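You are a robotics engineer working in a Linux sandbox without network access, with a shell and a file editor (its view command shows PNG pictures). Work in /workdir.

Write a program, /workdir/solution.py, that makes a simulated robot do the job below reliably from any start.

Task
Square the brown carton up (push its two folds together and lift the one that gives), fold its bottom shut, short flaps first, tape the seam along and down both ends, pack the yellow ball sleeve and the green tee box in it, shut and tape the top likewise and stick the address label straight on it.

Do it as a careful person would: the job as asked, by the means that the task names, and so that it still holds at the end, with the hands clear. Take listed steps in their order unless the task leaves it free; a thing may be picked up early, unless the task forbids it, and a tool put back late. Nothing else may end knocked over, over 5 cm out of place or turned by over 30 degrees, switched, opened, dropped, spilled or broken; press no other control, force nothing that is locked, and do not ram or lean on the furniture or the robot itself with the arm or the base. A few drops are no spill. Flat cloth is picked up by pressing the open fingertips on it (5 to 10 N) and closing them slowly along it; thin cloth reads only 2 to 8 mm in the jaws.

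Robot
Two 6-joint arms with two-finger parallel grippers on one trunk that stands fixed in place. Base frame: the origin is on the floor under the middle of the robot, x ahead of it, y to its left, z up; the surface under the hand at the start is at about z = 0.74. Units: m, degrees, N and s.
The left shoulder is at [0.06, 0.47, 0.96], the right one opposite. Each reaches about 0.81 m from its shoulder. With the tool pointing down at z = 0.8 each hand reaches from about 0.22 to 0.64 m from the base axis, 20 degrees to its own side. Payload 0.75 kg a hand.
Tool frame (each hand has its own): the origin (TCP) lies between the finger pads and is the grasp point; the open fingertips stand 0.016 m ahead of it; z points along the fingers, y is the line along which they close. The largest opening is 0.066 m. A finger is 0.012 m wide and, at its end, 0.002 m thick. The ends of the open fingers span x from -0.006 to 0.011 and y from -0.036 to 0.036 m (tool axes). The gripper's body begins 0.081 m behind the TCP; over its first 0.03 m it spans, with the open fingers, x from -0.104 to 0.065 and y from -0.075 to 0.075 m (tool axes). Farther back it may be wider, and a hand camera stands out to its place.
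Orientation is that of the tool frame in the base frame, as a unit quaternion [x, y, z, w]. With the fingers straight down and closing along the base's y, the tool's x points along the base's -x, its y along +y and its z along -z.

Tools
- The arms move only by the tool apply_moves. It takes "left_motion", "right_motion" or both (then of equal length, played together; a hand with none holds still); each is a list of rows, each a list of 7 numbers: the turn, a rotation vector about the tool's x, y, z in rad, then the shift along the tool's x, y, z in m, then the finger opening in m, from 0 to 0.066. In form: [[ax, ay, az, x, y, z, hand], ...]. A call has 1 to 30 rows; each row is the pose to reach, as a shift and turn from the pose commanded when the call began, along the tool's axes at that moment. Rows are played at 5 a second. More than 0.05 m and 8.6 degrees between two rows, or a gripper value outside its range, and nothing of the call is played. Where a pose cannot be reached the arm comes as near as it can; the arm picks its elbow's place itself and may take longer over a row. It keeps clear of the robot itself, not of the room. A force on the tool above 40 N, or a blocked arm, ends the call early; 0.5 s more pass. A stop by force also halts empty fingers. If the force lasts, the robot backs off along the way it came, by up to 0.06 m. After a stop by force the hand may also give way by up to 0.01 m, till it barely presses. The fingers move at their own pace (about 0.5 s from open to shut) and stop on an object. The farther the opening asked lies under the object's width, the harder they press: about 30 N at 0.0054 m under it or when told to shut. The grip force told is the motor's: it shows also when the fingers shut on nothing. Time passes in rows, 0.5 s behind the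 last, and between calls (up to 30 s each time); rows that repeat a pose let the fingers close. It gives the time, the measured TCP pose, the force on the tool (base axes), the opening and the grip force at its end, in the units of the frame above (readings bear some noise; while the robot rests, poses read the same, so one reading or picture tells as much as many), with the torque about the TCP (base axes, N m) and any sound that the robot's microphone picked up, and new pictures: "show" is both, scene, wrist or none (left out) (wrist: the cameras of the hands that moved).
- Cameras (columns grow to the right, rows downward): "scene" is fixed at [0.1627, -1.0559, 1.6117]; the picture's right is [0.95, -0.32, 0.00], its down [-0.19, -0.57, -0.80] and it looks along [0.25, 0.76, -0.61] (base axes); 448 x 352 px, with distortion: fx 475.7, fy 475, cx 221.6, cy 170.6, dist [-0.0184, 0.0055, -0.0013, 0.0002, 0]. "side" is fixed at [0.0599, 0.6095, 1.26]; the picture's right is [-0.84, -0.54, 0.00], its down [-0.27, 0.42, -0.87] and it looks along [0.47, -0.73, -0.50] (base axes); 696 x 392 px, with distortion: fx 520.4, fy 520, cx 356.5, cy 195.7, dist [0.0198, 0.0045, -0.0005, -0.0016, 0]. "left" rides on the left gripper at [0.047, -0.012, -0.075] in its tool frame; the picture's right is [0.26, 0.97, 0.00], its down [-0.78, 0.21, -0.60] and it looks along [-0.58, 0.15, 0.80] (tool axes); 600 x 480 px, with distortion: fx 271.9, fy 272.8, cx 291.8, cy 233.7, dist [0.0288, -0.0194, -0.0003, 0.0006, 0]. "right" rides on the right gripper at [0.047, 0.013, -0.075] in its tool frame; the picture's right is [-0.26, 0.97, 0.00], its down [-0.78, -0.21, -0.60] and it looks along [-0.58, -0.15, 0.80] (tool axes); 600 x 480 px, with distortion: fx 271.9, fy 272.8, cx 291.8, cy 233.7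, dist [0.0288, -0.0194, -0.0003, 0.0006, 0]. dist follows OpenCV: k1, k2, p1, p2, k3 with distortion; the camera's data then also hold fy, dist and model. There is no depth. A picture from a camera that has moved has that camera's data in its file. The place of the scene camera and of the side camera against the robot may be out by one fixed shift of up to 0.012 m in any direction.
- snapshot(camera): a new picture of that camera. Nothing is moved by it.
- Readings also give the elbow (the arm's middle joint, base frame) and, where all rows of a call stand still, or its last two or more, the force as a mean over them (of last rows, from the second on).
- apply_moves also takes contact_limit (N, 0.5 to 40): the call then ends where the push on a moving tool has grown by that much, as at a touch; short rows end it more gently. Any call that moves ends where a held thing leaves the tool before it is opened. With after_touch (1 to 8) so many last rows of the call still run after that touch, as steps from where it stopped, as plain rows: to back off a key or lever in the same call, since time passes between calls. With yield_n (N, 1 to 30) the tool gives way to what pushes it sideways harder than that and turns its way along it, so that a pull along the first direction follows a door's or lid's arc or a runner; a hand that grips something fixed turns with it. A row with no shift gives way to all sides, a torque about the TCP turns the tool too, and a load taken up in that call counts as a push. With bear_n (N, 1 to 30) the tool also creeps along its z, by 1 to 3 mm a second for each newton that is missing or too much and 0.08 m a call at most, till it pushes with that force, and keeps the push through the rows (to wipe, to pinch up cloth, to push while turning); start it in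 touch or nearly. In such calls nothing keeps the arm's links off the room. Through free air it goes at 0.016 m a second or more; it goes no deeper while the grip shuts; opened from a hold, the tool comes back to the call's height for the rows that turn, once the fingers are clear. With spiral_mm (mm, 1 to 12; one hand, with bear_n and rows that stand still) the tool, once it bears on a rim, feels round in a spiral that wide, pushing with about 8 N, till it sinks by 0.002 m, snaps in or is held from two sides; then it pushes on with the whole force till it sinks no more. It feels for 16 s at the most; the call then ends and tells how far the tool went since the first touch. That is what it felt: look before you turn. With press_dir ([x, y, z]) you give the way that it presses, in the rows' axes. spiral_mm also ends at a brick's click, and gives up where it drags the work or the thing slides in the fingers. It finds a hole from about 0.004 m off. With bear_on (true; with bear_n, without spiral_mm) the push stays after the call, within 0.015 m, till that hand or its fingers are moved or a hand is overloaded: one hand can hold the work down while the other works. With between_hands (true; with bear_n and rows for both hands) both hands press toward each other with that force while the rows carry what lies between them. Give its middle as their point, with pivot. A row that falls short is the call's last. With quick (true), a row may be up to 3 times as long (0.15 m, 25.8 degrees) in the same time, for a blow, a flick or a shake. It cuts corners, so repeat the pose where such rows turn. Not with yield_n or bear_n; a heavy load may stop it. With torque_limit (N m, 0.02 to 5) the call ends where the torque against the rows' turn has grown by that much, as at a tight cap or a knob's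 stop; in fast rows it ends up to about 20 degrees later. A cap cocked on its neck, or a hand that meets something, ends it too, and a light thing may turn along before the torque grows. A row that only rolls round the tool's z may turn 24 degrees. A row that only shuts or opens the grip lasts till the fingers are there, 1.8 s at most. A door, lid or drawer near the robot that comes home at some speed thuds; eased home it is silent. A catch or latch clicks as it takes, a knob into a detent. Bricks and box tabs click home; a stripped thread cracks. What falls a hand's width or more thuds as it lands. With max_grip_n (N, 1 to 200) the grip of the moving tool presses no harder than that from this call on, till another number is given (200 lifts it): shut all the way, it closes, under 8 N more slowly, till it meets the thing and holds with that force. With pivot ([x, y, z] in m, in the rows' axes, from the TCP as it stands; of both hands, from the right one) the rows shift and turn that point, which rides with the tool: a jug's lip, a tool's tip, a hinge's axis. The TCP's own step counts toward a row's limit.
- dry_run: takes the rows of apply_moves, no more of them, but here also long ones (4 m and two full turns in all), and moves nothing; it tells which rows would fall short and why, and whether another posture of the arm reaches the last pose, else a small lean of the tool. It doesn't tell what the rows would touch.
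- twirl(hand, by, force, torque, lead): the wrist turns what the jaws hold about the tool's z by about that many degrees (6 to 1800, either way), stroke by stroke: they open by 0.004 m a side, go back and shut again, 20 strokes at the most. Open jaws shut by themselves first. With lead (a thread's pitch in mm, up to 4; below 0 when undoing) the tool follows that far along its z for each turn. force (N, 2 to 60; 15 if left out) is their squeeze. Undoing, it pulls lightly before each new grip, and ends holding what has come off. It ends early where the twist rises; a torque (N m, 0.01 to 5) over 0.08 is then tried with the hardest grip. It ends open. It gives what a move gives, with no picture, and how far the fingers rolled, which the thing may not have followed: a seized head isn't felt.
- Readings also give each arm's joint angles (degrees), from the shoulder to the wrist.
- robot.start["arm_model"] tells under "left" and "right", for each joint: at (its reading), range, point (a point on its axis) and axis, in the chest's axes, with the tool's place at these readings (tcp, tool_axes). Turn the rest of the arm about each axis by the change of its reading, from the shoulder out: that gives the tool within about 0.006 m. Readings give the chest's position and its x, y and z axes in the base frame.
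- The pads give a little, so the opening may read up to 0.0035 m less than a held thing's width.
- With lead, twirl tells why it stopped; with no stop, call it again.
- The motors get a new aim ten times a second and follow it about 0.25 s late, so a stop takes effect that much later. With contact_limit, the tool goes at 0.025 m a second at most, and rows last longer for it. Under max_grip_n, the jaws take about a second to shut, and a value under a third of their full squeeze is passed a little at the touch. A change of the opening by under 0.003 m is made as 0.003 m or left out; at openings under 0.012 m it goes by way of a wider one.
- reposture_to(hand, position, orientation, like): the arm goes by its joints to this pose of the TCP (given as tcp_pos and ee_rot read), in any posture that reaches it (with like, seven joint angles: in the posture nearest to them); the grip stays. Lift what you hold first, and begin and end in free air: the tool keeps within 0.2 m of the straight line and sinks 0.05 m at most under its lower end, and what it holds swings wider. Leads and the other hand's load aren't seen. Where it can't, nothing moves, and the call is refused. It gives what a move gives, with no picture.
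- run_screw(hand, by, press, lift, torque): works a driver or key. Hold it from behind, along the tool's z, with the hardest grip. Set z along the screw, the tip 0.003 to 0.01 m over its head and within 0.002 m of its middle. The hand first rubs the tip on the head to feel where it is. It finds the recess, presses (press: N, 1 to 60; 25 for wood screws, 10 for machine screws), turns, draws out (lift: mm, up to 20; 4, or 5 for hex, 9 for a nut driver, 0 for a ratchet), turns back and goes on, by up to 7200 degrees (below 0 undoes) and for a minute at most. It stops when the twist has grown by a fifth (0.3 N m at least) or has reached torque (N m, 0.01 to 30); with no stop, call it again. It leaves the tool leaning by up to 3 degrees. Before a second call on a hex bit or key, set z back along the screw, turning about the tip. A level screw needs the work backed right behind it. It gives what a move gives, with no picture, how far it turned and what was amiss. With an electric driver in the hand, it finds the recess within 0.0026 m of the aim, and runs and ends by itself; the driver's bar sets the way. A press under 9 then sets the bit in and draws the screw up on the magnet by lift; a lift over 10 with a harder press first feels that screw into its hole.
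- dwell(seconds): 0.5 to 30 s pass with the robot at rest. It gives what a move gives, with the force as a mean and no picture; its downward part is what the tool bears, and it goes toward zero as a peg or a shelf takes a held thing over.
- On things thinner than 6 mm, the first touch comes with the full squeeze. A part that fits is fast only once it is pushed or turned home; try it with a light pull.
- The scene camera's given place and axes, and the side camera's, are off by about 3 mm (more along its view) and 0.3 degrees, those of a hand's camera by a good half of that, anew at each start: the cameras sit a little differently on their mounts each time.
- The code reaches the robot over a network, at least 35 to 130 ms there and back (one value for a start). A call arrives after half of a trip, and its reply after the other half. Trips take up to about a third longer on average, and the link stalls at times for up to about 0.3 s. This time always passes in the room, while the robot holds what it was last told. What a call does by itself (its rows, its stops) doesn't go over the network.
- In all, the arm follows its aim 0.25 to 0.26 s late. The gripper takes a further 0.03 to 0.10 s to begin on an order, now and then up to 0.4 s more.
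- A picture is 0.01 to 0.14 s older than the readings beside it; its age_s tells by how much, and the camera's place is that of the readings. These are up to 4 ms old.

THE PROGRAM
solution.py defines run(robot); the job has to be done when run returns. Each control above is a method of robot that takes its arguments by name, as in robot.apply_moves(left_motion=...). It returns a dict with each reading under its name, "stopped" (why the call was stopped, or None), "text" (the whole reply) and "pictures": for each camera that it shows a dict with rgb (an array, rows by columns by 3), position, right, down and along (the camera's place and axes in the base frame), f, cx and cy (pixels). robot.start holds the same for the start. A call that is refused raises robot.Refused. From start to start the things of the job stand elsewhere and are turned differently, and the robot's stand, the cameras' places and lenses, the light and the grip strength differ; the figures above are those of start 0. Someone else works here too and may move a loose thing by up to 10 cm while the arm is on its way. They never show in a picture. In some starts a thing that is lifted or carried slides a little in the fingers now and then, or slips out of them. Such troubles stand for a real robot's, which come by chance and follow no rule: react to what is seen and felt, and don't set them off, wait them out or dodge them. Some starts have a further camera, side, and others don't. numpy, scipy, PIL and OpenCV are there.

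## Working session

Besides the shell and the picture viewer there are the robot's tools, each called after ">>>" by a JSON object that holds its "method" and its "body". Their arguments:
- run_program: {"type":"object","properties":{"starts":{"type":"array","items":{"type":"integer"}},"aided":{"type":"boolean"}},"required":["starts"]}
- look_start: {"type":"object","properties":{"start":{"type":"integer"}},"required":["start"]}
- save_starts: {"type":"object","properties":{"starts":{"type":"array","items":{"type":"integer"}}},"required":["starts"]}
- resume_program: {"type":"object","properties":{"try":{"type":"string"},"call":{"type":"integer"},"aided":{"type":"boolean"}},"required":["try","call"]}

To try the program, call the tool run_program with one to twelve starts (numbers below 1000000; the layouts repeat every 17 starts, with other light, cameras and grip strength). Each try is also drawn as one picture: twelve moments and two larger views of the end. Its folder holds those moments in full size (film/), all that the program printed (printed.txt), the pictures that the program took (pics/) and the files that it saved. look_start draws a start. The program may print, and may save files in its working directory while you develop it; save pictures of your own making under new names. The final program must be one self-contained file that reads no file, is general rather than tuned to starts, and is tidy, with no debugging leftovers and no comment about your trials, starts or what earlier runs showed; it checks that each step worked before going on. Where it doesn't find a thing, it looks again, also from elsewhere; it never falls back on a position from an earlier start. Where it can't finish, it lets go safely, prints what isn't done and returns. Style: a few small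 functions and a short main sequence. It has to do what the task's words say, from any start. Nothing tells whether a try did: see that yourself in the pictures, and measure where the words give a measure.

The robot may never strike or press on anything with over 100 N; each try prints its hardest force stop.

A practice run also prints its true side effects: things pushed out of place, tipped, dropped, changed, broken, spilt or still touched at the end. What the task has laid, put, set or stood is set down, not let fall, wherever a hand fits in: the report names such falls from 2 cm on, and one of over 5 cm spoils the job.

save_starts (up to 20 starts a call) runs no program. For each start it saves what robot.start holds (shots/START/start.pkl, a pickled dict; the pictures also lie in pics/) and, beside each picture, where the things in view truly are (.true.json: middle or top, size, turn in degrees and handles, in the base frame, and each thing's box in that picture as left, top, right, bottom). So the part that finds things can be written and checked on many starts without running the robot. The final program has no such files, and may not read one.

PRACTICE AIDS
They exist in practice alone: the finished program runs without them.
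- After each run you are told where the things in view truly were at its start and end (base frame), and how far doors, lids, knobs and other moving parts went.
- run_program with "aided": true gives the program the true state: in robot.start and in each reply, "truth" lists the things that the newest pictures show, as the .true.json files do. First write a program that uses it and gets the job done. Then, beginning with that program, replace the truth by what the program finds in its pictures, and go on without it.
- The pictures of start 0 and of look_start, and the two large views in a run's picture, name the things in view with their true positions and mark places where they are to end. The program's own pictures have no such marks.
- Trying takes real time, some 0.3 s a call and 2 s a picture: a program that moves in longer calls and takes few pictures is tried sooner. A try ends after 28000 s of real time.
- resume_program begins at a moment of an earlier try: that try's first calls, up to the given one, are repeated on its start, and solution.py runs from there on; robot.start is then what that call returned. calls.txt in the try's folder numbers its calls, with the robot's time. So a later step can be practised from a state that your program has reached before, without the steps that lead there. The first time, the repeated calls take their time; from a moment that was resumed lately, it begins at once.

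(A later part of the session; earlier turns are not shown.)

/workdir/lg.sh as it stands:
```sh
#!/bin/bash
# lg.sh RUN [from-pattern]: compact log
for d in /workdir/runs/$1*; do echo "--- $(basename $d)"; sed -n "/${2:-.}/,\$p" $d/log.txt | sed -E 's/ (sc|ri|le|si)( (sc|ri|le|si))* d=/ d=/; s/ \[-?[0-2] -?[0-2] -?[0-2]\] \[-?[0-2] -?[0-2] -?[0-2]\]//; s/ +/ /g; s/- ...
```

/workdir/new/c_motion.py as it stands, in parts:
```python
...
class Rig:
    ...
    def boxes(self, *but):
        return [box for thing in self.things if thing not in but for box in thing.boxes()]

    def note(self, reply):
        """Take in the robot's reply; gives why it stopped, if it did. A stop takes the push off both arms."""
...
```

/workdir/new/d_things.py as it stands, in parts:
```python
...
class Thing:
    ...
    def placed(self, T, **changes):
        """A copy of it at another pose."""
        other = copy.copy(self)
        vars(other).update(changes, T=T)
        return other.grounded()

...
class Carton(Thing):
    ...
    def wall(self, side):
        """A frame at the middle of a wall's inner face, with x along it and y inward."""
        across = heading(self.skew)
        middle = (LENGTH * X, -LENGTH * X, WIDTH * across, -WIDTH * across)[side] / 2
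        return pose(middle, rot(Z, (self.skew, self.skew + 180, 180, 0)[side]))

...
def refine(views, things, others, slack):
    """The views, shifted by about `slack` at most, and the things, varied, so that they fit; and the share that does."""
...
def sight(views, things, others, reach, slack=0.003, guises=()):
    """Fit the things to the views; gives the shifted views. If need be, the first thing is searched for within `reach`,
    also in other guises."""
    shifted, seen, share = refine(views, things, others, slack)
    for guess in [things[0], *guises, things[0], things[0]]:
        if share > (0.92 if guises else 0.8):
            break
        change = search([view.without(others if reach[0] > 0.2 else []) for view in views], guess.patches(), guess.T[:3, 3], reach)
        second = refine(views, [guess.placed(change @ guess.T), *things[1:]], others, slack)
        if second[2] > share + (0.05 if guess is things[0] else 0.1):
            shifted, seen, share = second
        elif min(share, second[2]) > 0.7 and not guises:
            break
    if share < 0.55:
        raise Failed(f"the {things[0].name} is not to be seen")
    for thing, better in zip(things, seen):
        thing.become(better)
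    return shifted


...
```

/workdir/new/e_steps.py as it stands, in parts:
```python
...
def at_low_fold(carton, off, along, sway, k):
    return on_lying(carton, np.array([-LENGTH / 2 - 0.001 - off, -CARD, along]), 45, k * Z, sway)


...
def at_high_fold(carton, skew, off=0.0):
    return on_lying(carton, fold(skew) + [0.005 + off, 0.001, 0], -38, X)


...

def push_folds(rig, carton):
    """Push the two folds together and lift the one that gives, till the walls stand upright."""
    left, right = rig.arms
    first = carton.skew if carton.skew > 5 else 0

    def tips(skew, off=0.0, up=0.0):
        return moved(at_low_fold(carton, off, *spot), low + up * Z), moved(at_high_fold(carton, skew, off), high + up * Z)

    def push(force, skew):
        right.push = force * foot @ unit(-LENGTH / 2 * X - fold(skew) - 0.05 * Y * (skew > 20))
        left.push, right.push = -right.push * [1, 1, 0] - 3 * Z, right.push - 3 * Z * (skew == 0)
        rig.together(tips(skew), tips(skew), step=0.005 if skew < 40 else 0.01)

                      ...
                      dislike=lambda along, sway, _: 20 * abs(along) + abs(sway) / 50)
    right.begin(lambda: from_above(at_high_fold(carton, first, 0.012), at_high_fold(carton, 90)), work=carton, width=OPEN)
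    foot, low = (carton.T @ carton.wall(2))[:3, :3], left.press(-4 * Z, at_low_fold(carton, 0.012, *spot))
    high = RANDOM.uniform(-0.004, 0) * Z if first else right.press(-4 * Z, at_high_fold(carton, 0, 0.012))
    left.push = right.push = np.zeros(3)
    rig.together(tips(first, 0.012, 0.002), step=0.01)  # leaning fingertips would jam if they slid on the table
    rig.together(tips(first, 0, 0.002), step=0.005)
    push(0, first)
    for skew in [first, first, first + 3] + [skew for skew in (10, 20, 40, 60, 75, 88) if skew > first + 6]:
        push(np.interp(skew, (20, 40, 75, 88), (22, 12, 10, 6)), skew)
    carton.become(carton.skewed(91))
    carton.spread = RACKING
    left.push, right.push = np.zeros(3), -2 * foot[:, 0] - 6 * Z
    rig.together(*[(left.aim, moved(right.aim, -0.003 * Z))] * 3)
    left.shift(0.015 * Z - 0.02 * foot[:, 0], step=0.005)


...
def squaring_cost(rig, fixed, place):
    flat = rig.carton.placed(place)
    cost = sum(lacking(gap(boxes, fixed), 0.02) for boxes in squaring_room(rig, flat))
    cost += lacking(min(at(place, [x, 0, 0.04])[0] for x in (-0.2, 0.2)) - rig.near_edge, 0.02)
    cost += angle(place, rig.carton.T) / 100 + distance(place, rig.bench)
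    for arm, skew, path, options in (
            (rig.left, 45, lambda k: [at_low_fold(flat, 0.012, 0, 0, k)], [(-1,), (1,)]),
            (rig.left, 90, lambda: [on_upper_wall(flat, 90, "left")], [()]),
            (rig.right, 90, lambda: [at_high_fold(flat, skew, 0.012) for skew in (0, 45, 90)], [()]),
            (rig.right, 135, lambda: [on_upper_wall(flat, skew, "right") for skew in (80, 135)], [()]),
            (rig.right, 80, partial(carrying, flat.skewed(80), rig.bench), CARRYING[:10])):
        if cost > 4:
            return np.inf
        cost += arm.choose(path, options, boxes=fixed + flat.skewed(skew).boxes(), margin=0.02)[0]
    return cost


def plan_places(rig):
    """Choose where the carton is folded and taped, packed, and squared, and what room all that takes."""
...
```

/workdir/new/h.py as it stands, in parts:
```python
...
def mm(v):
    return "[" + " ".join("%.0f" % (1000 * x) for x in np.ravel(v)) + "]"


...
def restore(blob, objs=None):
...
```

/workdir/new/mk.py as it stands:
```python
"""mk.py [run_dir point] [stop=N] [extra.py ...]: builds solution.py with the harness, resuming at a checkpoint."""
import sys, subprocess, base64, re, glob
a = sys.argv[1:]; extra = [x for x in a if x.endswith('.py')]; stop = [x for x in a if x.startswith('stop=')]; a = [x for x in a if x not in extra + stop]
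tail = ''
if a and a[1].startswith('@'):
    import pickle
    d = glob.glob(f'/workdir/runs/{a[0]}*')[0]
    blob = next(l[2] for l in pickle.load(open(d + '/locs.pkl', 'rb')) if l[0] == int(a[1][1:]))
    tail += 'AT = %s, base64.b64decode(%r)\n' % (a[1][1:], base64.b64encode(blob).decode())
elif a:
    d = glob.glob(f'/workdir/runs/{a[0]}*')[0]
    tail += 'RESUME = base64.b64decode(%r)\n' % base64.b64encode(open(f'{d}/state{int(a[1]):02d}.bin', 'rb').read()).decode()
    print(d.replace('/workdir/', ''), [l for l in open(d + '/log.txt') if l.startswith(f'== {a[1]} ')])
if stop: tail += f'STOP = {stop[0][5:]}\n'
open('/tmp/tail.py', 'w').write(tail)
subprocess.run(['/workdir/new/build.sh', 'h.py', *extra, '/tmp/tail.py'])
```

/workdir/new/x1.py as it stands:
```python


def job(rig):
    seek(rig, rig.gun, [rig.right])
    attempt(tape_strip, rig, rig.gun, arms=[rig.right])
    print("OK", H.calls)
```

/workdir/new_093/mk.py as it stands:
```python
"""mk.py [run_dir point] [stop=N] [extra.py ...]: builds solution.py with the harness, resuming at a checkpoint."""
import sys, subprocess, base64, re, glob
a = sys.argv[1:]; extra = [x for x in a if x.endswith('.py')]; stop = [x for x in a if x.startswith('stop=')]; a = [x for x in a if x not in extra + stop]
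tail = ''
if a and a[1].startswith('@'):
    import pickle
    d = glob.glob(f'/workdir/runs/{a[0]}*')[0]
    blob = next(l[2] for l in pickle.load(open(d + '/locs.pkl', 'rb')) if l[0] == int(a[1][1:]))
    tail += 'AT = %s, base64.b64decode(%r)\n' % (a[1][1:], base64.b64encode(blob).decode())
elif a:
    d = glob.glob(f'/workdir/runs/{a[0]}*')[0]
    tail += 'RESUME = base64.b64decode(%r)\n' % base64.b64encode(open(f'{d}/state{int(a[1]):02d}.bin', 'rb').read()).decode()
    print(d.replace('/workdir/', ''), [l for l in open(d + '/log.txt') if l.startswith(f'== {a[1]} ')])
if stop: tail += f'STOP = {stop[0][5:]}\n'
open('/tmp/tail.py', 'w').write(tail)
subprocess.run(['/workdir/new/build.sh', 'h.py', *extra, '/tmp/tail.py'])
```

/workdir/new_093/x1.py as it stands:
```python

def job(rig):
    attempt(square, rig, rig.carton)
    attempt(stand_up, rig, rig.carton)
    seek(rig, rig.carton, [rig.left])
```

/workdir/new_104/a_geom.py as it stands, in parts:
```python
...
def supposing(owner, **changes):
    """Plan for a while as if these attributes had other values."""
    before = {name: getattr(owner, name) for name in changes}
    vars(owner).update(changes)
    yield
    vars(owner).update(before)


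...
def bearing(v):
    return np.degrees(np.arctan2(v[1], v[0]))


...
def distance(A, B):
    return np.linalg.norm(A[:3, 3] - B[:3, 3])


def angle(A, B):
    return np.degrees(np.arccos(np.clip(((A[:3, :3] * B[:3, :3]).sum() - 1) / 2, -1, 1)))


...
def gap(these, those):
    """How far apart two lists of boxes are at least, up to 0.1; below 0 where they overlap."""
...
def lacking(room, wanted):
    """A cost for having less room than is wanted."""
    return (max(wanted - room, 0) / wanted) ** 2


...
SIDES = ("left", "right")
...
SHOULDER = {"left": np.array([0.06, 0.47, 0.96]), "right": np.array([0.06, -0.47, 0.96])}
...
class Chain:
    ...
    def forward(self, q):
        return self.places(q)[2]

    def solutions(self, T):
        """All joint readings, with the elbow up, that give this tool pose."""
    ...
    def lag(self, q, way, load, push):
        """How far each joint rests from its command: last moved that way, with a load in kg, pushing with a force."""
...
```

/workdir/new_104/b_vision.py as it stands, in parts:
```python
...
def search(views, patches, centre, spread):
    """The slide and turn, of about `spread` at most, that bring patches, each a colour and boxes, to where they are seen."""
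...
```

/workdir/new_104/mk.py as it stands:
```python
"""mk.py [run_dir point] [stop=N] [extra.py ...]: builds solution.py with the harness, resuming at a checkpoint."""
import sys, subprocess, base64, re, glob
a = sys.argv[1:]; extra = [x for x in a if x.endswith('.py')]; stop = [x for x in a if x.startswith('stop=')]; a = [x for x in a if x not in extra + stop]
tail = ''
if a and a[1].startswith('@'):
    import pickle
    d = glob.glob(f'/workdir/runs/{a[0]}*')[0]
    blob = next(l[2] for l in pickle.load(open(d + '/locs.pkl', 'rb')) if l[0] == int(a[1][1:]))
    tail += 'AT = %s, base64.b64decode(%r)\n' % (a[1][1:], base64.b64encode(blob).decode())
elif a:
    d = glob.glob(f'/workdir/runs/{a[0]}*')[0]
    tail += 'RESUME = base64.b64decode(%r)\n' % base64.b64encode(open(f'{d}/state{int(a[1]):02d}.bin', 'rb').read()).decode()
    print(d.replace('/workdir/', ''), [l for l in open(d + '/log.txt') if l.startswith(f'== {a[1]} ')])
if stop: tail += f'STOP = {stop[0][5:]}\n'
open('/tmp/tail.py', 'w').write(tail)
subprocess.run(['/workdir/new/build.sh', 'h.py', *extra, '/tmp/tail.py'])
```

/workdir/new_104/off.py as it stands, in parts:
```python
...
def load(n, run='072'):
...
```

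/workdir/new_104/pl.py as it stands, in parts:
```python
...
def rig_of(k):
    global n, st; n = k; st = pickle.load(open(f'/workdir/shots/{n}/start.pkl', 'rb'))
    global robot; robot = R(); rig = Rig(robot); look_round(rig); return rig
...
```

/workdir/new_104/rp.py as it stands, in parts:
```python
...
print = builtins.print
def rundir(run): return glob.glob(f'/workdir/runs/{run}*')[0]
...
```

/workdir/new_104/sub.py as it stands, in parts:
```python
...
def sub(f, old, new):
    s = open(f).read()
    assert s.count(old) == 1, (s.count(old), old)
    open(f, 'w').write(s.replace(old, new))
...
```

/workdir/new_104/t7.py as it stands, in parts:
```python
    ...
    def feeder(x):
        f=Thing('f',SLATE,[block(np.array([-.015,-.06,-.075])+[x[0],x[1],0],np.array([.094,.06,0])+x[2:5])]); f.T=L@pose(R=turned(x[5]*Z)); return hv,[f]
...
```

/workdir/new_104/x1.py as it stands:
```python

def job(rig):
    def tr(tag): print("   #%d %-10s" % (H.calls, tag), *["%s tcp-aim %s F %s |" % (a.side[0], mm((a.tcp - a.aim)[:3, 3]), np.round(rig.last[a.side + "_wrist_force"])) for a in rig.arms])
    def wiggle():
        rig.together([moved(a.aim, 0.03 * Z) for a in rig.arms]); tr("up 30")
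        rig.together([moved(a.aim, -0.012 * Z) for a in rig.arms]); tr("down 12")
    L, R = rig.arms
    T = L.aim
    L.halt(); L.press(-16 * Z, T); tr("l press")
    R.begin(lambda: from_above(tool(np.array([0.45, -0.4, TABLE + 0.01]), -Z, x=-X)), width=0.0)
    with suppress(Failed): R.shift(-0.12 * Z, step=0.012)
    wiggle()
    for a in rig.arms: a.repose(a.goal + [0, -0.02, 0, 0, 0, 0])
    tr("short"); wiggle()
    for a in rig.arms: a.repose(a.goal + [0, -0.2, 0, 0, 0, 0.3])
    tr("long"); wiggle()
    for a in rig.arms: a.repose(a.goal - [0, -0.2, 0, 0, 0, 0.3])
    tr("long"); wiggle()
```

```bash
cd /workdir; W=210 ./lg.sh 104_start54 | sed -n 70,140p; sed -n 236,250p runs/104_start54/calls.txt; ls runs/104_start54; ls runs/104_start54/film
```

```text
 #368 see square/push_folds 0.99 d=1 [445 -106] 115 sk 2 err [2 0 0] 0 w2
 r square/push_folds cost 0.30 [] [ 8 48 70 35 78 -121]
 #370 press l square/push_folds [0 0 0] [-7. 9. 12.]
 #371 press r square/push_folds [0 0 0] [-9. -3. 7.]
 #376 STOP push/together stopped in row 1 (right hand): the arm was blocked (hand on something outside); the commanded pose is now the 
Beginning a step anew, as a move ended early (stopped in row 1 (right hand): the arm was blocked (hand on something outside); the commanded pose is now the measured one).
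 #388 see 0.94 d=4 [442 -107] 115 sk 2 err [1 0 0] 0 w2
 #398 see square/push_folds 0.95 d=1 [442 -107] 115 sk 2 err [1 0 0] 0 w2
 l square/push_folds cost 0.25 [0, 0, -1] [ 48 26 120 -51 -15 -50]
 #406 see square/push_folds 0.99 d=1 [442 -107] 115 sk 2 err [1 0 0] 0 w2
 r square/push_folds cost 0.24 [] [ 8 47 72 35 77 -121]
 #408 press l square/push_folds [0 0 1] [-6. 7. 10.]
 #409 press r square/push_folds [0 0 0] [-9. -2. 8.]
 #414 STOP push/together stopped in row 1 (right hand): the arm was blocked (hand on something outside); the commanded pose is now the 
Beginning a step anew, as a move ended early (stopped in row 1 (right hand): the arm was blocked (hand on something outside); the commanded pose is now the measured one).
 #426 see 0.94 d=3 [441 -109] 115 sk 2 err [2 0 0] 0 w2
 #436 see square/push_folds 0.95 d=0 [441 -109] 115 sk 2 err [2 0 0] 0 w2
 l square/push_folds cost 0.26 [0, 0, -1] [ 48 26 120 -51 -15 -51]
 #444 see square/push_folds 0.99 d=1 [441 -108] 115 sk 2 err [2 1 0] 0 w2
 r square/push_folds cost 0.24 [] [ 8 47 72 35 77 -122]
 #446 press l square/push_folds [0 0 0] [-6. 8. 12.]
 #447 press r square/push_folds [0 0 0] [-10. -3. 8.]
 #454 STOP push/together stopped in row 5 (right hand): the arm was blocked; the commanded pose is now the measured one
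Beginning a step anew, as a move ended early (stopped in row 5 (right hand): the arm was blocked; the commanded pose is now the measured one).
 #466 see 0.94 d=2 [440 -109] 115 sk 2 err [2 -1 0] 0 w2
 #476 see square/push_folds 0.95 d=1 [439 -108] 115 sk 2 err [1 0 0] 0 w2
 l square/push_folds cost 0.27 [0, 0, -1] [ 49 26 120 -49 -15 -52]
 #484 see square/push_folds 0.99 d=1 [439 -108] 115 sk 2 err [1 0 0] 0 w2
 r square/push_folds cost 0.23 [] [ 8 47 73 35 77 -122]
 #486 press l square/push_folds [0 0 0] [-6. 7. 9.]
 #487 press r square/push_folds [0 0 0] [-11. -3. 8.]
 #492 STOP push/together stopped in row 2 (right hand): the arm was blocked (hand on something outside); the commanded pose is now the 
FAILED #492 <run_path>.Failed: a move ended early (stopped in row 2 (right hand): the arm was blocked (hand on something outside); the commanded pose is now the measured one)

end w2
236 334.3 s snapshot
237 335.8 s apply_moves
238 339.1 s apply_moves
239 342.3 s apply_moves
240 343.1 s apply_moves
241 344.3 s apply_moves
242 345.3 s apply_moves
243 346.4 s apply_moves
244 347.2 s apply_moves
245 348.8 s apply_moves
246 350.3 s apply_moves
247 351.3 s apply_moves
248 352.7 s apply_moves
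249 354.5 s reposture_to
250 356.3 s reposture_to
calls.txt
film
film.png
locs.pkl
log.txt
pics
printed.txt
solution.py
state01.bin
state02.bin
state03.bin
state04.bin
00_0s.png
01_47s.png
02_80s.png
03_158s.png
04_235s.png
05_315s.png
06_374s.png
07_472s.png
08_513s.png
09_555s.png
10_599s.png
11_629s.png
```

```bash
cd /workdir; grep -l "blocked" runs/*/log.txt | tr '\n' ' '; echo; grep -h "blocked" runs/0[89]*/log.txt runs/10*/log.txt | grep STOP | sed -E 's/#[0-9]+//; s/row [0-9]+//' | cut -c1-120 | sort | uniq -c; for d in runs/09* runs/10*; do echo "$(basename $d) $(grep -h -m1 'r square/push_folds cost' $d/log.txt) $(grep -c 'r square/push_folds cost' $d/log.txt)"; done | grep cost
```

```text
runs/035_start13/log.txt runs/036_start13/log.txt runs/081_start19/log.txt runs/081_start20/log.txt runs/081_start21/log.txt runs/081_start25/log.txt runs/081_start27/log.txt runs/081_start28/log.txt runs/081_start29/log.txt runs/081_start31/log.txt runs/086_start20/log.txt runs/104_start54/log.txt 
      4    STOP push/together stopped in  (right hand): the arm was blocked (hand on something outside); the commanded pose is n
      2    STOP push/together stopped in  (right hand): the arm was blocked; the commanded pose is now the measured one
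      1    STOP push_folds/together stopped in  (right hand): the arm was blocked; the commanded pose is now the measured one
     28    STOP shut_left/bend_long stopped in  (right hand): the arm was blocked; the commanded pose is now the measured one
     12    STOP shut_long/bend_long stopped in  (right hand): the arm was blocked; the commanded pose is now the measured one
091_start20   r square/push_folds cost 0.17 [] [   9   34   84   37   73 -115] 6
092_start20   r square/push_folds cost 0.21 [] [  15   30   81 -143  -77   72] 2
093_start36   r square/push_folds cost 0.18 [] [  -1   15  134   62   41 -134] 2
093_start43   r square/push_folds cost 0.15 [] [   8   36   93   41   67 -122] 7
093_start44   r square/push_folds cost 0.13 [] [   7   32  102   45   59 -125] 3
093_start45   r square/push_folds cost 0.16 [] [  -6   17  131   54   48 -137] 1
093_start46   r square/push_folds cost 0.16 [] [   8   25  116   50   50 -122] 1
093_start48   r square/push_folds cost 0.22 [] [  11   16  133 -110  -38   51] 7
104_start54   r square/push_folds cost 0.35 [] [   9   49   68   35   79 -120] 7
104_start56   r square/push_folds cost 0.15 [] [ -13   23  119   37   58 -136] 1
104_start57   r square/push_folds cost 0.17 [] [ -11   18  128   53   52 -140] 1
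104_start60   r square/push_folds cost 0.13 [] [   7   36   94   40   66 -122] 1
104_start61   r square/push_folds cost 0.14 [] [   7   32  101   45   60 -125] 1
104_start65   r square/push_folds cost 0.21 [] [  10   15  135   72   37 -130] 1
104_start67   r square/push_folds cost 0.15 [] [   7   28  109   49   57 -120] 1
```

```bash
cd /workdir/new; cat > t15.py <<'E'
from rp import *
import re
for run in ['104_start54','091_start20','093_start43','093_start44','104_start60','104_start61','104_start67','104_start56','093_start36']:
    d=rundir(run); L=[l for l in open(d+'/log.txt') if 'see square/push_folds' in l]
    call=int(re.search(r'#(\d+)',L[1]).group(1))
    c, snaps, blob, truth, last = next(l for l in pickle.load(open(d + '/locs.pkl', 'rb')) if l[0] == call)
    objs,_=restore(blob); rig=objs['rig']; rig.note(last); carton=rig.carton
    foot=(carton.T @ carton.wall(2))[:3,:3]
    out=[]
    for arm,T,f in ((rig.right,at_high_fold(carton,0),-22*foot[:,0]-3*Z),(rig.left,at_low_fold(carton,0,0,0,-1),22*foot[:,0]-3*Z)):
        qs=arm.chain.solutions(T)
        if not qs: continue
        q=min(qs,key=lambda q:np.abs(q-arm.q).sum()); lag=arm.chain.lag(q,np.zeros(6),0,f); C=arm.chain.forward(q-lag)
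        out+= [mm(T[:3,3]), np.degrees(lag).round(1), '%.0f mm %.1f deg'%(1000*distance(C,T),angle(C,T))]
    print(run,*out)
E
python3 t15.py; cat /workdir/lg.sh >/dev/null; W=200 ../lg.sh 086_start20 | grep -B6 -A2 blocked
```

```text
104_start54 [532 -272 757] [-8.1  0.8 -0.  -1.6 -0.8  0. ] 77 mm 7.8 deg [364 76 751] [-1.6  1.5  1.7 -0.2  1.2  0. ] 35 mm 4.6 deg
091_start20 [501 -278 757] [-7.5  0.8  0.1 -1.5 -0.8  0. ] 67 mm 7.1 deg [376 88 751] [-2.8  1.4  1.5 -0.4  1.1  0. ] 38 mm 4.7 deg
093_start43 [467 -282 757] [-7.   0.8  0.  -1.3 -0.9  0. ] 59 mm 6.7 deg [337 82 751] [-2.1  1.4  1.6 -0.3  1.2  0. ] 34 mm 4.6 deg
093_start44 [460 -288 757] [-6.8  0.8  0.2 -1.2 -0.9  0. ] 56 mm 6.4 deg [389 93 751] [-4.   1.4  1.3 -0.6 -1.   0. ] 44 mm 5.1 deg
104_start60 [469 -285 757] [-7.1  0.7 -0.  -1.3 -0.9  0. ] 59 mm 6.7 deg [340 80 751] [-2.2  1.5  1.6 -0.3  1.2  0. ] 35 mm 4.7 deg
104_start61 [460 -286 757] [-6.8  0.8  0.2 -1.3 -0.9 -0. ] 56 mm 6.4 deg [385 94 751] [-3.9  1.4  1.3 -0.6  1.   0. ] 42 mm 5.0 deg
104_start67 [434 -285 757] [-6.3  0.8  0.2 -1.1 -1.   0. ] 49 mm 6.0 deg [371 97 751] [-3.9  1.4  1.3 -0.6 -1.   0. ] 42 mm 5.0 deg
104_start56 [391 -425 757] [-5.2  0.5 -0.3 -0.9 -1.2  0. ] 35 mm 5.0 deg [350 -40 751] [-3.7  1.6  1.4 -0.6  0.5  0. ] 49 mm 4.8 deg
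093_start36 [374 -340 757] [-4.6  0.8  0.4 -0.7 -1.2 -0. ] 30 mm 4.6 deg [435 42 751] [-6.9  1.3  0.9 -1.2 -0.5  0. ] 73 mm 6.9 deg
 #250 see square/push_folds 0.99 d=1 [443 -94] 111 sk 2 err [2 0 0] 0 w2
 l square/push_folds cost 0.11 [0, 0, -1] [ 43 26 121 -65 -19 -43]
 #259 see square/push_folds 0.93 d=2 [444 -95] 111 sk 2 err [2 -1 0] 0 w2
 r square/push_folds cost 0.14 [] [ 9 44 77 37 73 -120]
 #261 press l square/push_folds [0 0 1] [-6. 7. 10.]
 #263 press r square/push_folds [0 0 2] [-4. -1. 0.]
 #267 STOP push_folds/together stopped in row 1 (right hand): the arm was blocked; the commanded pose is now the measured one
Beginning a step anew, as a move ended early (stopped in row 1 (right hand): the arm was blocked; the commanded pose is now the measured one).
 #279 see 0.94 d=7 [440 -100] 111 sk 2 err [2 -1 0] 0 w2
 #289 see square/push_folds 0.95 d=1 [440 -99] 111 sk 2 err [2 0 0] 0 w2
```

```bash
cd /workdir/new; cat pl.py; cat lay.py; cat mock.py; cat sub.py
```

```text
"""Offline planning bench: rig(n) and top views."""
import sys
_a = sys.argv; sys.argv = ['x', '13']
exec(open('/workdir/new/mock.py').read().split("run(robot)\nbuiltins")[0]); sys.argv = _a; print = builtins.print
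def rig_of(k):
    global n, st; n = k; st = pickle.load(open(f'/workdir/shots/{n}/start.pkl', 'rb'))
    global robot; robot = R(); rig = Rig(robot); look_round(rig); return rig
def top(rig, extra=(), title=''):
    im = np.full((210, 390, 3), 90, np.uint8); px = lambda p: np.int32(np.column_stack([(0.55 - p[:, 1]) * 300, (0.85 - p[:, 0]) * 300]))
    def fill(bs, col, line=False):
        for b in bs:
            h = cv2.convexHull(px(corners([b]))); cv2.polylines(im, [h], True, col) if line else cv2.fillConvexPoly(im, h, col)
    fill([block([rig.near_edge, -0.8, 0], [1, rig.left_end, 1])], (225, 225, 225)); fill(rig.furniture[1:], (30, 30, 30))
    for t, col in zip((rig.carton, rig.sleeve, rig.tees, rig.feeder, rig.gun), ((150, 110, 60), (220, 220, 0), (0, 150, 0), (60, 60, 110), (200, 40, 30))): fill(t.boxes(), col)
    for bs, col in extra: fill(bs, col, True)
    cv2.putText(im, title, (3, 14), 0, 0.45, (255, 0, 255)); return im
def sheet(ims, cols=4, out='/workdir/v/a.png'):
    ims = ims + [0 * ims[0]] * (-len(ims) % cols)
    cv2.imwrite(out, np.vstack([np.hstack(ims[k:k + cols]) for k in range(0, len(ims), cols)])[..., ::-1])
"""Adds the layouts of runs (state01.bin) to layouts.pkl; draws layouts."""
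exec(open('/workdir/new/off.py').read()); import os
_p = print; os.chdir('/tmp'); exec(open('/workdir/new/h.py').read()); print = _p; os.chdir('/workdir/new')
L = pickle.load(open('layouts.pkl', 'rb'))
for d in glob.glob(f'/workdir/runs/{sys.argv[1]}_*'):
    rig = restore(open(d + '/state01.bin', 'rb').read())[0]['rig']
    L[int(d.split('start')[1]) % 17] = [t.T for t in rig.things], (rig.near_edge, rig.left_end), rig.furniture
pickle.dump(L, open('layouts.pkl', 'wb')); print(sorted(L))
"""mock.py [-v] layouts...: kinematics-only run of the code base."""
import sys, os, pickle, glob, time, subprocess
V = '-v' in sys.argv; args = [a for a in sys.argv[1:] if a != '-v']
if len(args) > 1:
    from concurrent.futures import ThreadPoolExecutor
    for o in ThreadPoolExecutor(2).map(lambda a: subprocess.run([sys.executable, __file__, a] + ['-v'] * V, capture_output=True, text=True, env=dict(os.environ, OMP_NUM_THREADS='1', OPENBLAS_NUM_THREADS='1')), args): print(o.stdout + o.stderr[-800:], end='', flush=True)
    sys.exit()
n = int(args[0]); os.makedirs(f'/tmp/mock{n}', exist_ok=True); os.chdir(f'/tmp/mock{n}')
for f in sorted(glob.glob('/workdir/new/[a-f]_*.py')) + ['/workdir/new/h.py']: exec(compile(open(f).read(), f, 'exec'))
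MOCK, VERBOSE = True, V
st = pickle.load(open(f'/workdir/shots/{n}/start.pkl', 'rb'))
class R:
    class Refused(Exception): pass
    def __init__(s): s.start = st; s.s = dict(st, stopped=None, text=''); s.q = {h: np.radians(np.delete(st[h + '_joint angles'], 2)) for h in SIDES}
    def out(s, dt):
        s.s = dict(s.s, time=s.s['time'] + dt, **{h + '_joint angles': np.insert(np.degrees(q), 2, 0) for h, q in s.q.items()}); return s.s
    def apply_moves(s, **k):
        for h in SIDES:
            if h + '_motion' in k:
                c = Chain(h); T = c.forward(s.q[h]); rows = k[h + '_motion']
                s.q[h] = c.follow(s.q[h], [T @ pose(w[3:6], turned(w[:3])) for w in rows])[-1]; s.s[h + '_width'] = rows[-1][6] or (0.006 if k.get('max_grip_n') == 10 else getattr(s, 'w', 0))
        return s.out(0.5 + len(rows) / 5)
    def reposture_to(s, hand, position, orientation, like): s.q[hand] = np.radians(np.delete(like, 2)); return s.out(2)
    def dwell(s, seconds): return s.out(seconds)
robot = R()
Chain.lag = lambda *a: 0
Rig.locate = lambda *a, **k: 0.0
Rig.redder = lambda *a: float(sys._getframe(2).f_code.co_name != "flip")
_grasp0 = Arm.grasp
def _mg(arm, T, force, least, most):
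    robot.w = max((least + most) / 2, 0); _grasp0(arm, T, force, least, most); robot.w = 0
Arm.grasp = _mg
def look_round(rig):
    Ts, (rig.near_edge, rig.left_end), rig.furniture = pickle.load(open('/workdir/new/layouts.pkl', 'rb'))[n]
    things = [Carton(), Cuboid("ball sleeve", YELLOW, 0.135, 0.046, 0.046), Cuboid("tee box", GREEN, 0.095, 0.05, 0.03), label_feeder(), Gun()]
    rig.carton, rig.sleeve, rig.tees, rig.feeder, rig.gun = rig.things = [t.placed(T) for t, T in zip(things, Ts)]
    for a in rig.arms: a.repose(HOME)
_route = Arm.route
def _rt(arm, q):
    r = _route(arm, q)
    if len(r) > 1 and arm.held and arm.held.mass: print('  detour with gun', where(('_rt', 'travel')), len(r))
    return r
Arm.route = _rt
run(robot)
builtins.print(f'--- layout {n}\n' + ''.join(l for l in open('log.txt') if V or not l.startswith(('==', '   ', 'edges')) or l.startswith(('    ', '   why'))), end='')
"""sub(file, old, new) for quick edits."""
def sub(f, old, new):
    s = open(f).read()
    assert s.count(old) == 1, (s.count(old), old)
    open(f, 'w').write(s.replace(old, new))
def cut(f, start, end, new):
    s = open(f).read()
    assert s.count(start) == 1, (s.count(start), start)
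    a = s.index(start); b = s.index(end, a)
    open(f, 'w').write(s[:a] + new + s[b:])
```

```bash
cd /workdir/new; cat > ed.py <<'E'
from sub import *
sub('e_steps.py', '''    cost += angle(place, rig.carton.T) / 100 + distance(place, rig.bench)
''', '''    cost += angle(place, rig.carton.T) / 100 + distance(place, rig.bench)
    cost += sum(lacking(LONGEST_LEVER - lever(flat, side), 0.04) for side in SIDES)
''')
sub('e_steps.py', '''def push_folds(rig, carton):
''', '''LONGEST_LEVER = 0.46


def lever(carton, side):
    """The lever that a push along the flat carton has on a shoulder; a long one makes the arm give way too far."""
    return abs(np.cross(carton.T[:3, 3] - SHOULDER[side], carton.T[:3, 0])[2])


def push_folds(rig, carton):
''')
E
python3 ed.py; cat > t16.py <<'E'
exec(open('/workdir/new/pl.py').read())
import sys
ims=[]
for k in map(int, sys.argv[1:]):
    rig=rig_of(k); plan_places(rig); flat=rig.carton.placed(rig.squaring_place)
    fixed = rig.furniture[1:] + rig.feeder.boxes() + rig.gun.boxes()
    with supposing(rig, things=[rig.feeder, rig.gun]): c=squaring_cost(rig,fixed,rig.squaring_place)
    print(k, 'edge %.3f'%rig.near_edge, mm(rig.squaring_place[:2,3]), '%.0f'%bearing(rig.squaring_place[:3,0]), 'from', mm(rig.carton.T[:2,3]), '%.0f'%bearing(rig.carton.T[:3,0]), ['%.3f'%lever(flat,s) for s in SIDES], 'cost %.2f'%c, flush=True)
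E
(OMP_NUM_THREADS=1 python3 t16.py 0 1 2 3 4 5 6 7 8 > /tmp/a.txt &  OMP_NUM_THREADS=1 python3 t16.py 9 10 11 12 13 14 15 16 > /tmp/b.txt; wait); cat /tmp/a.txt /tmp/b.txt
```

```text
0 edge 0.304 [360 -120] 90 from [480 -232] 103 ['0.300', '0.300'] cost 1.73
1 edge 0.250 [400 -120] 100 from [439 -280] 122 ['0.232', '0.396'] cost 1.00
2 edge 0.294 [420 -95] 90 from [436 -173] 75 ['0.360', '0.360'] cost 0.90
3 edge 0.302 [420 -95] 100 from [539 -275] 109 ['0.256', '0.420'] cost 1.35
4 edge 0.256 [400 -95] 90 from [426 -219] 57 ['0.340', '0.340'] cost 1.58
5 edge 0.200 [360 -220] 100 from [479 -250] 90 ['0.176', '0.339'] cost 2.72
6 edge 0.248 [360 -195] 90 from [447 -285] 68 ['0.300', '0.300'] cost 1.27
7 edge 0.248 [380 -170] 80 from [424 -176] 66 ['0.426', '0.263'] cost 1.68
8 edge 0.254 [420 -95] 100 from [427 -245] 109 ['0.256', '0.420'] cost 1.35
9 edge 0.252 [400 -95] 110 from [489 -215] 137 ['0.126', '0.448'] cost 2.77
10 edge 0.302 [420 -95] 100 from [455 -223] 100 ['0.256', '0.420'] cost 1.26
11 edge 0.244 [360 -170] 90 from [425 -158] 73 ['0.300', '0.300'] cost 1.16
12 edge 0.300 [400 -95] 90 from [480 -253] 90 ['0.340', '0.340'] cost 1.25
13 edge 0.306 [420 -95] 90 from [484 -302] 90 ['0.360', '0.360'] cost 1.24
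14 edge 0.302 [400 -95] 80 from [479 -207] 70 ['0.433', '0.270'] cost 1.43
15 edge 0.356 [420 -145] 90 from [558 -305] 113 ['0.360', '0.360'] cost 2.62
16 edge 0.254 [400 -95] 100 from [423 -401] 119 ['0.237', '0.400'] cost 0.96
```

```bash
cd /workdir/new; cat > ed.py <<'E'
from sub import *
sub('e_steps.py', '''    for skew in [first, first, first + 3] + [skew for skew in (10, 20, 40, 60, 75, 88) if skew > first + 6]:
        push(np.interp(skew, (20, 40, 75, 88), (22, 12, 10, 6)), skew)
''', '''    hardest = 22 * min(1, LONGEST_LEVER / max(lever(carton, side) for side in SIDES))
    for skew in [first, first, first + 3] + [skew for skew in (10, 20, 40, 60, 75, 88) if skew > first + 6]:
        push(np.interp(skew, (20, 40, 75, 88), (hardest, 12, 10, 6)), skew)
''')
sub('d_things.py', '''        second = refine(views, [guess.placed(change @ guess.T), *things[1:]], others, slack)
        if second[2] >''', '''        second = refine(views, [guess.placed(change @ guess.T), *things[1:]], others, slack)
        if guises and gap(second[1][0].boxes(), others) < -0.012:
            continue
        if second[2] >''')
E
python3 ed.py; W=200 ../lg.sh 104_start65 | tail -42; W=200 ../lg.sh 104_start60 | tail -32
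```

```text
 #585 REFUSED reposture_to it found no way there; nothing moved
 r tape_strip/roll_up cost 0.17 [] [ 51 -9 99 -43 61 -116]
 #592 see tape_strip/roll_up 0.06 0.63 0.4 0.15 0.08 0.1 0.06 0.07 0.07 0.07 0.09 0.08 0.81 d=3 [410 -36] 90 sk 89 err [1 -4 0] 0 w91 b 90 94 90 90 err [3 -5 -5] dir 3 4 grip [-51 -19 -1] [ 0.06 0.03 
Beginning a step anew, as the gun has turned in the fingers.
 r withdraw/put_down cost 0.18 [] [-16 14 116 45 30 -74]
 #604 see tape tape gun 0.94 d=3 [552 -487] 23 err [1 -3 0] 0 tilt 0
 #611 see tape_strip/take_gun tape gun 0.82 d=2 [552 -488] 23 err [1 -4 0] 0 tilt 0
 r tape_strip/take_gun cost 0.70 [34, 0] [ -9 16 96 2 68 -33]
 #615 grasp r tape_strip/take_gun w=21.8 f=33
 #617 press l tape/tape_strip [0 0 -1] [ 0. 0. 11.]
 #620 travel/repose heard: thud
 #620 STOP roll_up/travel stopped (right hand): the held thing left the tool; the commanded pose is now the measured one
 r tape_strip/roll_up cost 0.17 [] [ 50 -9 99 -43 60 -118]
Beginning a step anew, as the right arm was stopped on its way.
 #628 LOST tape tape gun [0.0, 0.0, 0.1, 0.1] sc ri le si err [-25 230 -20] -65 tilt 90
 #634 LOST tape tape gun [0.0, 0.51, 0.51, 0.51] sc ri le si 
 #641 see tape tape gun 0.0 0.42 0.57 0.37 d=337 [460 -469] 74 
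 #649 LOST tape_strip/take_gun tape gun [0.3, 0.19, 0.29, 0.2] sc ri le si err [22 7 -20] -15 tilt 90
 r tape_strip/take_gun cost 0.70 [34, 0] [-13 13 101 2 66 -87]
Beginning a step anew, as the tape gun is not to be seen.
 #656 LOST tape tape gun [0.32, 0.19, 0.34, 0.36] ri le si err [22 7 -20] -15 tilt 90
 #661 see tape tape gun 0.55 0.56 0.55 0.57 d=13 [454 -477] 72 
 #669 LOST tape_strip/take_gun tape gun [0.23, 0.26, 0.2, 0.24] sc ri le si err [16 -1 -20] -17 tilt 90
 r tape_strip/take_gun cost 0.70 [34, 0] [-14 12 102 2 66 -86]
Beginning a step anew, as the tape gun is not to be seen.
 #676 LOST tape tape gun [0.3, 0.33, 0.28, 0.33] ri le si err [16 -1 -20] -17 tilt 90
 #681 see tape tape gun 0.57 0.57 0.54 0.53 d=3 [454 -478] 71 
 #689 LOST tape_strip/take_gun tape gun [0.21, 0.18, 0.26, 0.26] sc ri le si err [16 -2 -20] -18 tilt 90
 r tape_strip/take_gun cost 0.70 [34, 0] [-15 11 103 2 66 -86]
Beginning a step anew, as the tape gun is not to be seen.
 #696 LOST tape tape gun [0.31, 0.35, 0.35, 0.29] ri le si err [16 -2 -20] -18 tilt 90
 #701 see tape tape gun 0.62 0.54 0.55 0.57 d=1 [454 -478] 71 
 #709 LOST tape_strip/take_gun tape gun [0.23, 0.28, 0.18, 0.29] sc ri le si err [16 -2 -20] -18 tilt 90
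 r tape_strip/take_gun cost 0.70 [34, 0] [-15 12 103 2 66 -86]
Beginning a step anew, as the tape gun is not to be seen.
 #716 LOST tape tape gun [0.3, 0.37, 0.32, 0.34] ri le si err [16 -2 -20] -18 tilt 90
 #721 see tape tape gun 0.58 0.59 0.56 0.57 d=2 [453 -477] 72 
 #729 LOST tape_strip/take_gun tape gun [0.23, 0.27, 0.22, 0.26] sc ri le si err [15 -1 -20] -17 tilt 90
 r tape_strip/take_gun cost 0.70 [34, 0] [-14 11 103 2 66 -86]
FAILED #729 <run_path>.Failed: the tape gun is not to be seen

end w91 b 90 94 90 90
 #1032 press l hold_shut/press_flaps [0 0 1] [-2. 1. 18.]
== 28 tape_strip tape gun #1033 t=1312 cpu=185
 #1039 see tape_strip/take_gun tape gun 0.92 d=5 [468 -503] 18 err [1 1 0] 0 tilt 0
 r tape_strip/take_gun cost 0.68 [34, 0] [-13 2 115 -1 62 -30]
 #1043 grasp r tape_strip/take_gun w=21.8 f=33
 #1045 press l tape/tape_strip [0 0 1] [0. 0. 17.]
 r tape_strip/roll_up cost 0.17 [] [ 59 -13 117 -55 59 -94]
 #1052 see tape_strip/roll_up 0.94 0.95 d=2 [368 -47] 88 sk 90 err [-1 3 2] -1 w90 b - - 90 90 t 91 90 90 90 err [1 2 -1] dir -1 -1 grip [-58 -15 -3] [ 0.65 0.02 0.76]
 #1060 see tape_strip/roll_along 0.81 0.91 d=2 [367 -46] 89 sk 90 err [-2 4 2] 0 w90 b - - 90 90 t 91 90 90 90 err [1 2 -1] dir -1 0 grip [-59 -15 -3] [ 0.65 0.03 0.76]
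 #1063 press r tape_strip/roll_along [0 0 -4] [0. 2. 7.]
 #1065 move/play heard: snap
 #1069 see tape_strip/roll_along 0.88 0.96 d=2 [367 -47] 88 sk 91 err [-1 4 2] -1 w90 b - - 90 90 t 91 90 90 90 err [1 1 -1] dir -1 0 grip [-60 -16 -3] [ 0.65 0.03 0.76]
 #1072 travel/repose heard: thud
 #1072 STOP put_down/travel stopped (right hand): the held thing left the tool; the commanded pose is now the measured one
 r tape_strip/put_down cost 0.21 [] [-23 1 135 54 28 -85]
Beginning a step anew, as the right arm was stopped on its way.
 #1079 LOST tape tape gun [0.0, 0.31, 0.02, 0.02] ri le si err [-51 180 2] 71 tilt 174
 #1083 LOST tape tape gun [0.0, 0.32, 0.31, 0.32] ri si err [-52 179 2] 71 tilt 175
 #1088 LOST tape tape gun [0.02, 0.31, 0.31, 0.31] sc ri si err [-51 178 2] 71 tilt 176
 #1092 LOST tape tape gun [0.0, 0.0, 0.5, 0.27] ri si err [-30 274 2] 71 tilt 176
 #1097 LOST tape tape gun [0.02, 0.36, 0.32, 0.35] ri le si err [-32 22 2] 71 tilt 175
 #1103 LOST tape tape gun [0.0, 0.4, 0.23, 0.5] sc ri le si 
 #1108 LOST tape tape gun [0.0, 0.45, 0.42, 0.44] ri le si 
 #1115 LOST tape tape gun [0.01, 0.53, 0.0, 0.0] sc ri le si 
 #1121 LOST tape tape gun [0.22, 0.0, 0.0, 0.0] sc ri le si 
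 #1127 LOST tape tape gun [0.0, 0.0, 0.0, 0.0] sc ri si 
 #1133 LOST tape tape gun [0.02, 0.0, 0.53, 0.13] sc ri si 
 #1138 LOST tape tape gun [0.0, 0.0, 0.0, 0.0] sc ri si 
 #1143 LOST tape tape gun [0.0, 0.0, 0.0, 0.0] sc ri si 
FAILED #1143 <run_path>.Failed: the tape gun is lost

end w90 b - - 90 90 t 91 90 90 90
```

```bash
cd /workdir; grep -H "held thing left" runs/0[89]*/log.txt runs/10*/log.txt | grep STOP | cut -c1-150 | sed 's/runs\///; s/\/log.txt//; s/; the comm.*//' | awk '{print}' | grep -v pinch_short | head -60; echo; for d in runs/08[1-9]* runs/09* runs/10*; do n=$(grep -c 'grasp r tape_strip/take_gun' $d/log.txt); [ $n -gt 0 ] && echo -n "$(basename $d):$n(f=$(grep -m1 'grasp r tape_strip/take_gun' $d/log.txt | sed 's/.*f=//')) "; done
```

```text
080_start16:  #630 STOP tape_strip/take_gun stopped in row 11 (right hand): the held thing left the tool
080_start16:  #707 STOP tape_strip/take_gun stopped in row 7 (right hand): the held thing left the tool
080_start16:  #756 STOP tape_strip/take_gun stopped in row 11 (right hand): the held thing left the tool
086_start22:  #550 STOP roll_up/travel stopped (right hand): the held thing left the tool
086_start25:  #694 STOP pack/pick stopped in row 5 (left hand): the held thing left the tool
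086_start25:  #752 STOP pack/travel stopped (left hand): the held thing left the tool
093_start44:  #696 STOP put_down/travel stopped (right hand): the held thing left the tool
097_start44:  #730 STOP withdraw/let_go stopped in row 4 (right hand): the held thing left the tool
097_start44:  #748 STOP withdraw/let_go stopped in row 3 (right hand): the held thing left the tool
097_start44:  #767 STOP withdraw/let_go stopped in row 4 (right hand): the held thing left the tool
097_start44:  #786 STOP withdraw/let_go stopped in row 3 (right hand): the held thing left the tool
097_start44:  #805 STOP withdraw/let_go stopped in row 4 (right hand): the held thing left the tool
097_start44:  #823 STOP withdraw/let_go stopped in row 4 (right hand): the held thing left the tool
098_start44:  #596 STOP put_down/travel stopped (right hand): the held thing left the tool
104_start57:  #138 STOP park/pick stopped in row 5 (left hand): the held thing left the tool
104_start57:  #510 STOP put_down/travel stopped (right hand): the held thing left the tool
104_start60:  #1072 STOP put_down/travel stopped (right hand): the held thing left the tool
104_start65:  #620 STOP roll_up/travel stopped (right hand): the held thing left the tool

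081_start18:4(f=33) 081_start24:4(f=32) 086_start21:4(f=24) 086_start22:2(f=22) 086_start25:4(f=34) 093_start36:4(f=22) 093_start44:2(f=28) 093_start45:4(f=30) 093_start46:4(f=25) 097_start44:7(f=27) 098_start44:1(f=28) 099_start44:1(f=28) 104_start56:4(f=23) 104_start57:1(f=25) 104_start60:4(f=33) 104_start61:5(f=33) 104_start65:3(f=33) 104_start67:4(f=32) grep: runs/087_start22/log.txt: No such file or directory
bash: [: -gt: unary operator expected
```

```bash
cd /workdir/new; python3 mk.py 104_start65 @628 x1.py
```

```text
(no output)
```

>>> {"method": "resume_program", "body": {"try": "runs/104_start65", "call": 628, "aided": true}}

```text
start 65: the program ran to its end; ended at 869 s after 81 calls; force stops 0; side effects: mail gun on the floor; mail carton back bottom is still touched; mail carton front bottom is still touched; picture: runs/106_start65/film.png
truly, at the start (base frame, m): brown carton middle [0.502, -0.132, 0.742], turned -110.0 degrees; yellow ball sleeve middle [0.363, 0.241, 0.763], turned 85.0 degrees; brown carton inside top [0.46, -0.117, 0.818], turned -110.0 degrees; green tee box middle [0.47, 0.051, 0.755], turned -20.0 degrees; address label middle [0.628, 0.082, 0.815], turned -66.0 degrees; brown carton front bottom flap middle [0.419, -0.102, 0.742], turned to 0.0 degrees (shut 90.0, open 0.0); brown carton left bottom flap middle [0.432, -0.075, 0.748], turned to 0.0 degrees (shut 90.0, open 0.0); brown carton back bottom flap middle [0.368, -0.244, 0.751], turned to 0.0 degrees (shut 90.0, open 0.0); brown carton right bottom flap middle [0.362, -0.273, 0.744], turned to -0.0 degrees (shut 90.0, open 0.0); brown carton left wall middle [0.512, -0.104, 0.748], turned to 2.0 degrees (shut 90.0, open 0.0);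 brown carton back wall middle [0.452, -0.274, 0.751], turned to 178.0 degrees (shut 90.0, open 0.0); brown carton right wall middle [0.441, -0.302, 0.744], turned to 2.0 degrees (shut 90.0, open 0.0); brown carton left top flap middle [0.592, -0.133, 0.748], turned to 0.0 degrees (shut 90.0, open 0.0); brown carton front top flap middle [0.586, -0.162, 0.742], turned to 0.0 degrees (shut 90.0, open 0.0); brown carton back top flap middle [0.535, -0.303, 0.751], turned to 0.0 degrees (shut 90.0, open 0.0); brown carton right top flap middle [0.521, -0.331, 0.744], turned to -0.0 degrees (shut 90.0, open 0.0)
truly, at the end (base frame, m): brown carton middle [0.486, -0.031, 0.866], turned 90.0 degrees; yellow ball sleeve middle [0.485, 0.405, 0.763], turned -180.0 degrees; brown carton inside top [0.409, -0.031, 0.911], turned 90.0 degrees; green tee box middle [0.545, 0.316, 0.755], turned 0.0 degrees; address label middle [0.628, 0.082, 0.815], turned -66.0 degrees; brown carton right bottom flap middle [0.41, 0.037, 0.911], turned to 94.0 degrees (shut 90.0, open 0.0); brown carton right wall middle [0.409, 0.075, 0.866], turned to 90.6 degrees (shut 90.0, open 0.0); brown carton back bottom flap middle [0.37, -0.033, 0.917], turned to 90.3 degrees (shut 90.0, open 0.0); brown carton front bottom flap middle [0.448, -0.031, 0.917], turned to 90.3 degrees (shut 90.0, open 0.0); brown carton back wall middle [0.332, -0.033, 0.866], turned to 89.4 degrees (shut 90.0, open 0.0); brown carton left bottom flap middle [0.408, -0.101, 0.913], turned to 90.0 degrees (shut 90.0, open 0.0); brown carton right top flap middle [0.409, 0.075, 0.782], turned to 0.0 degrees (shut 90.0, open 0.0); brown carton back top flap middle [0.333, -0.033, 0.778], turned to 1.2 degrees (shut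 90.0, open 0.0); brown carton front top flap middle [0.485, -0.031, 0.778], turned to 0.5 degrees (shut 90.0, open 0.0); brown carton left wall middle [0.409, -0.139, 0.866], turned to 90.6 degrees (shut 90.0, open 0.0); brown carton left top flap middle [0.409, -0.139, 0.782], turned to -0.8 degrees (shut 90.0, open 0.0)
truly, parts that move: brown carton front bottom flap turns from 90 (shut) to 0 (open) degrees: 0 at the start, -0.2 to 90.3 on the way, 90.3 at the end; brown carton left bottom flap turns from 90 (shut) to 0 (open) degrees: 0 at the start, -3.7 to 100.4 on the way, 90 at the end; brown carton back bottom flap turns from 90 (shut) to 0 (open) degrees: 0 at the start, -2.8 to 90.3 on the way, 90.3 at the end; brown carton right bottom flap turns from 90 (shut) to 0 (open) degrees: -0 at the start, -0 to 172 on the way, 94 at the end; brown carton left wall turns from 90 (shut) to 0 (open) degrees: 2 at the start, 2 to 135 on the way, 90.6 at the end; brown carton back wall turns from 90 (shut) to 0 (open) degrees: 178 at the start, 45 to 178 on the way, 89.4 at the end; brown carton right wall turns from 90 (shut) to 0 (open) degrees: 2 at the start, 2 to 135 on the way, 90.6 at the end; brown carton left top flap turns from 90 (shut) to 0 (open) degrees: 0 at the start, -0.9 to 8.2 on the way, -0.8 at the end
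```

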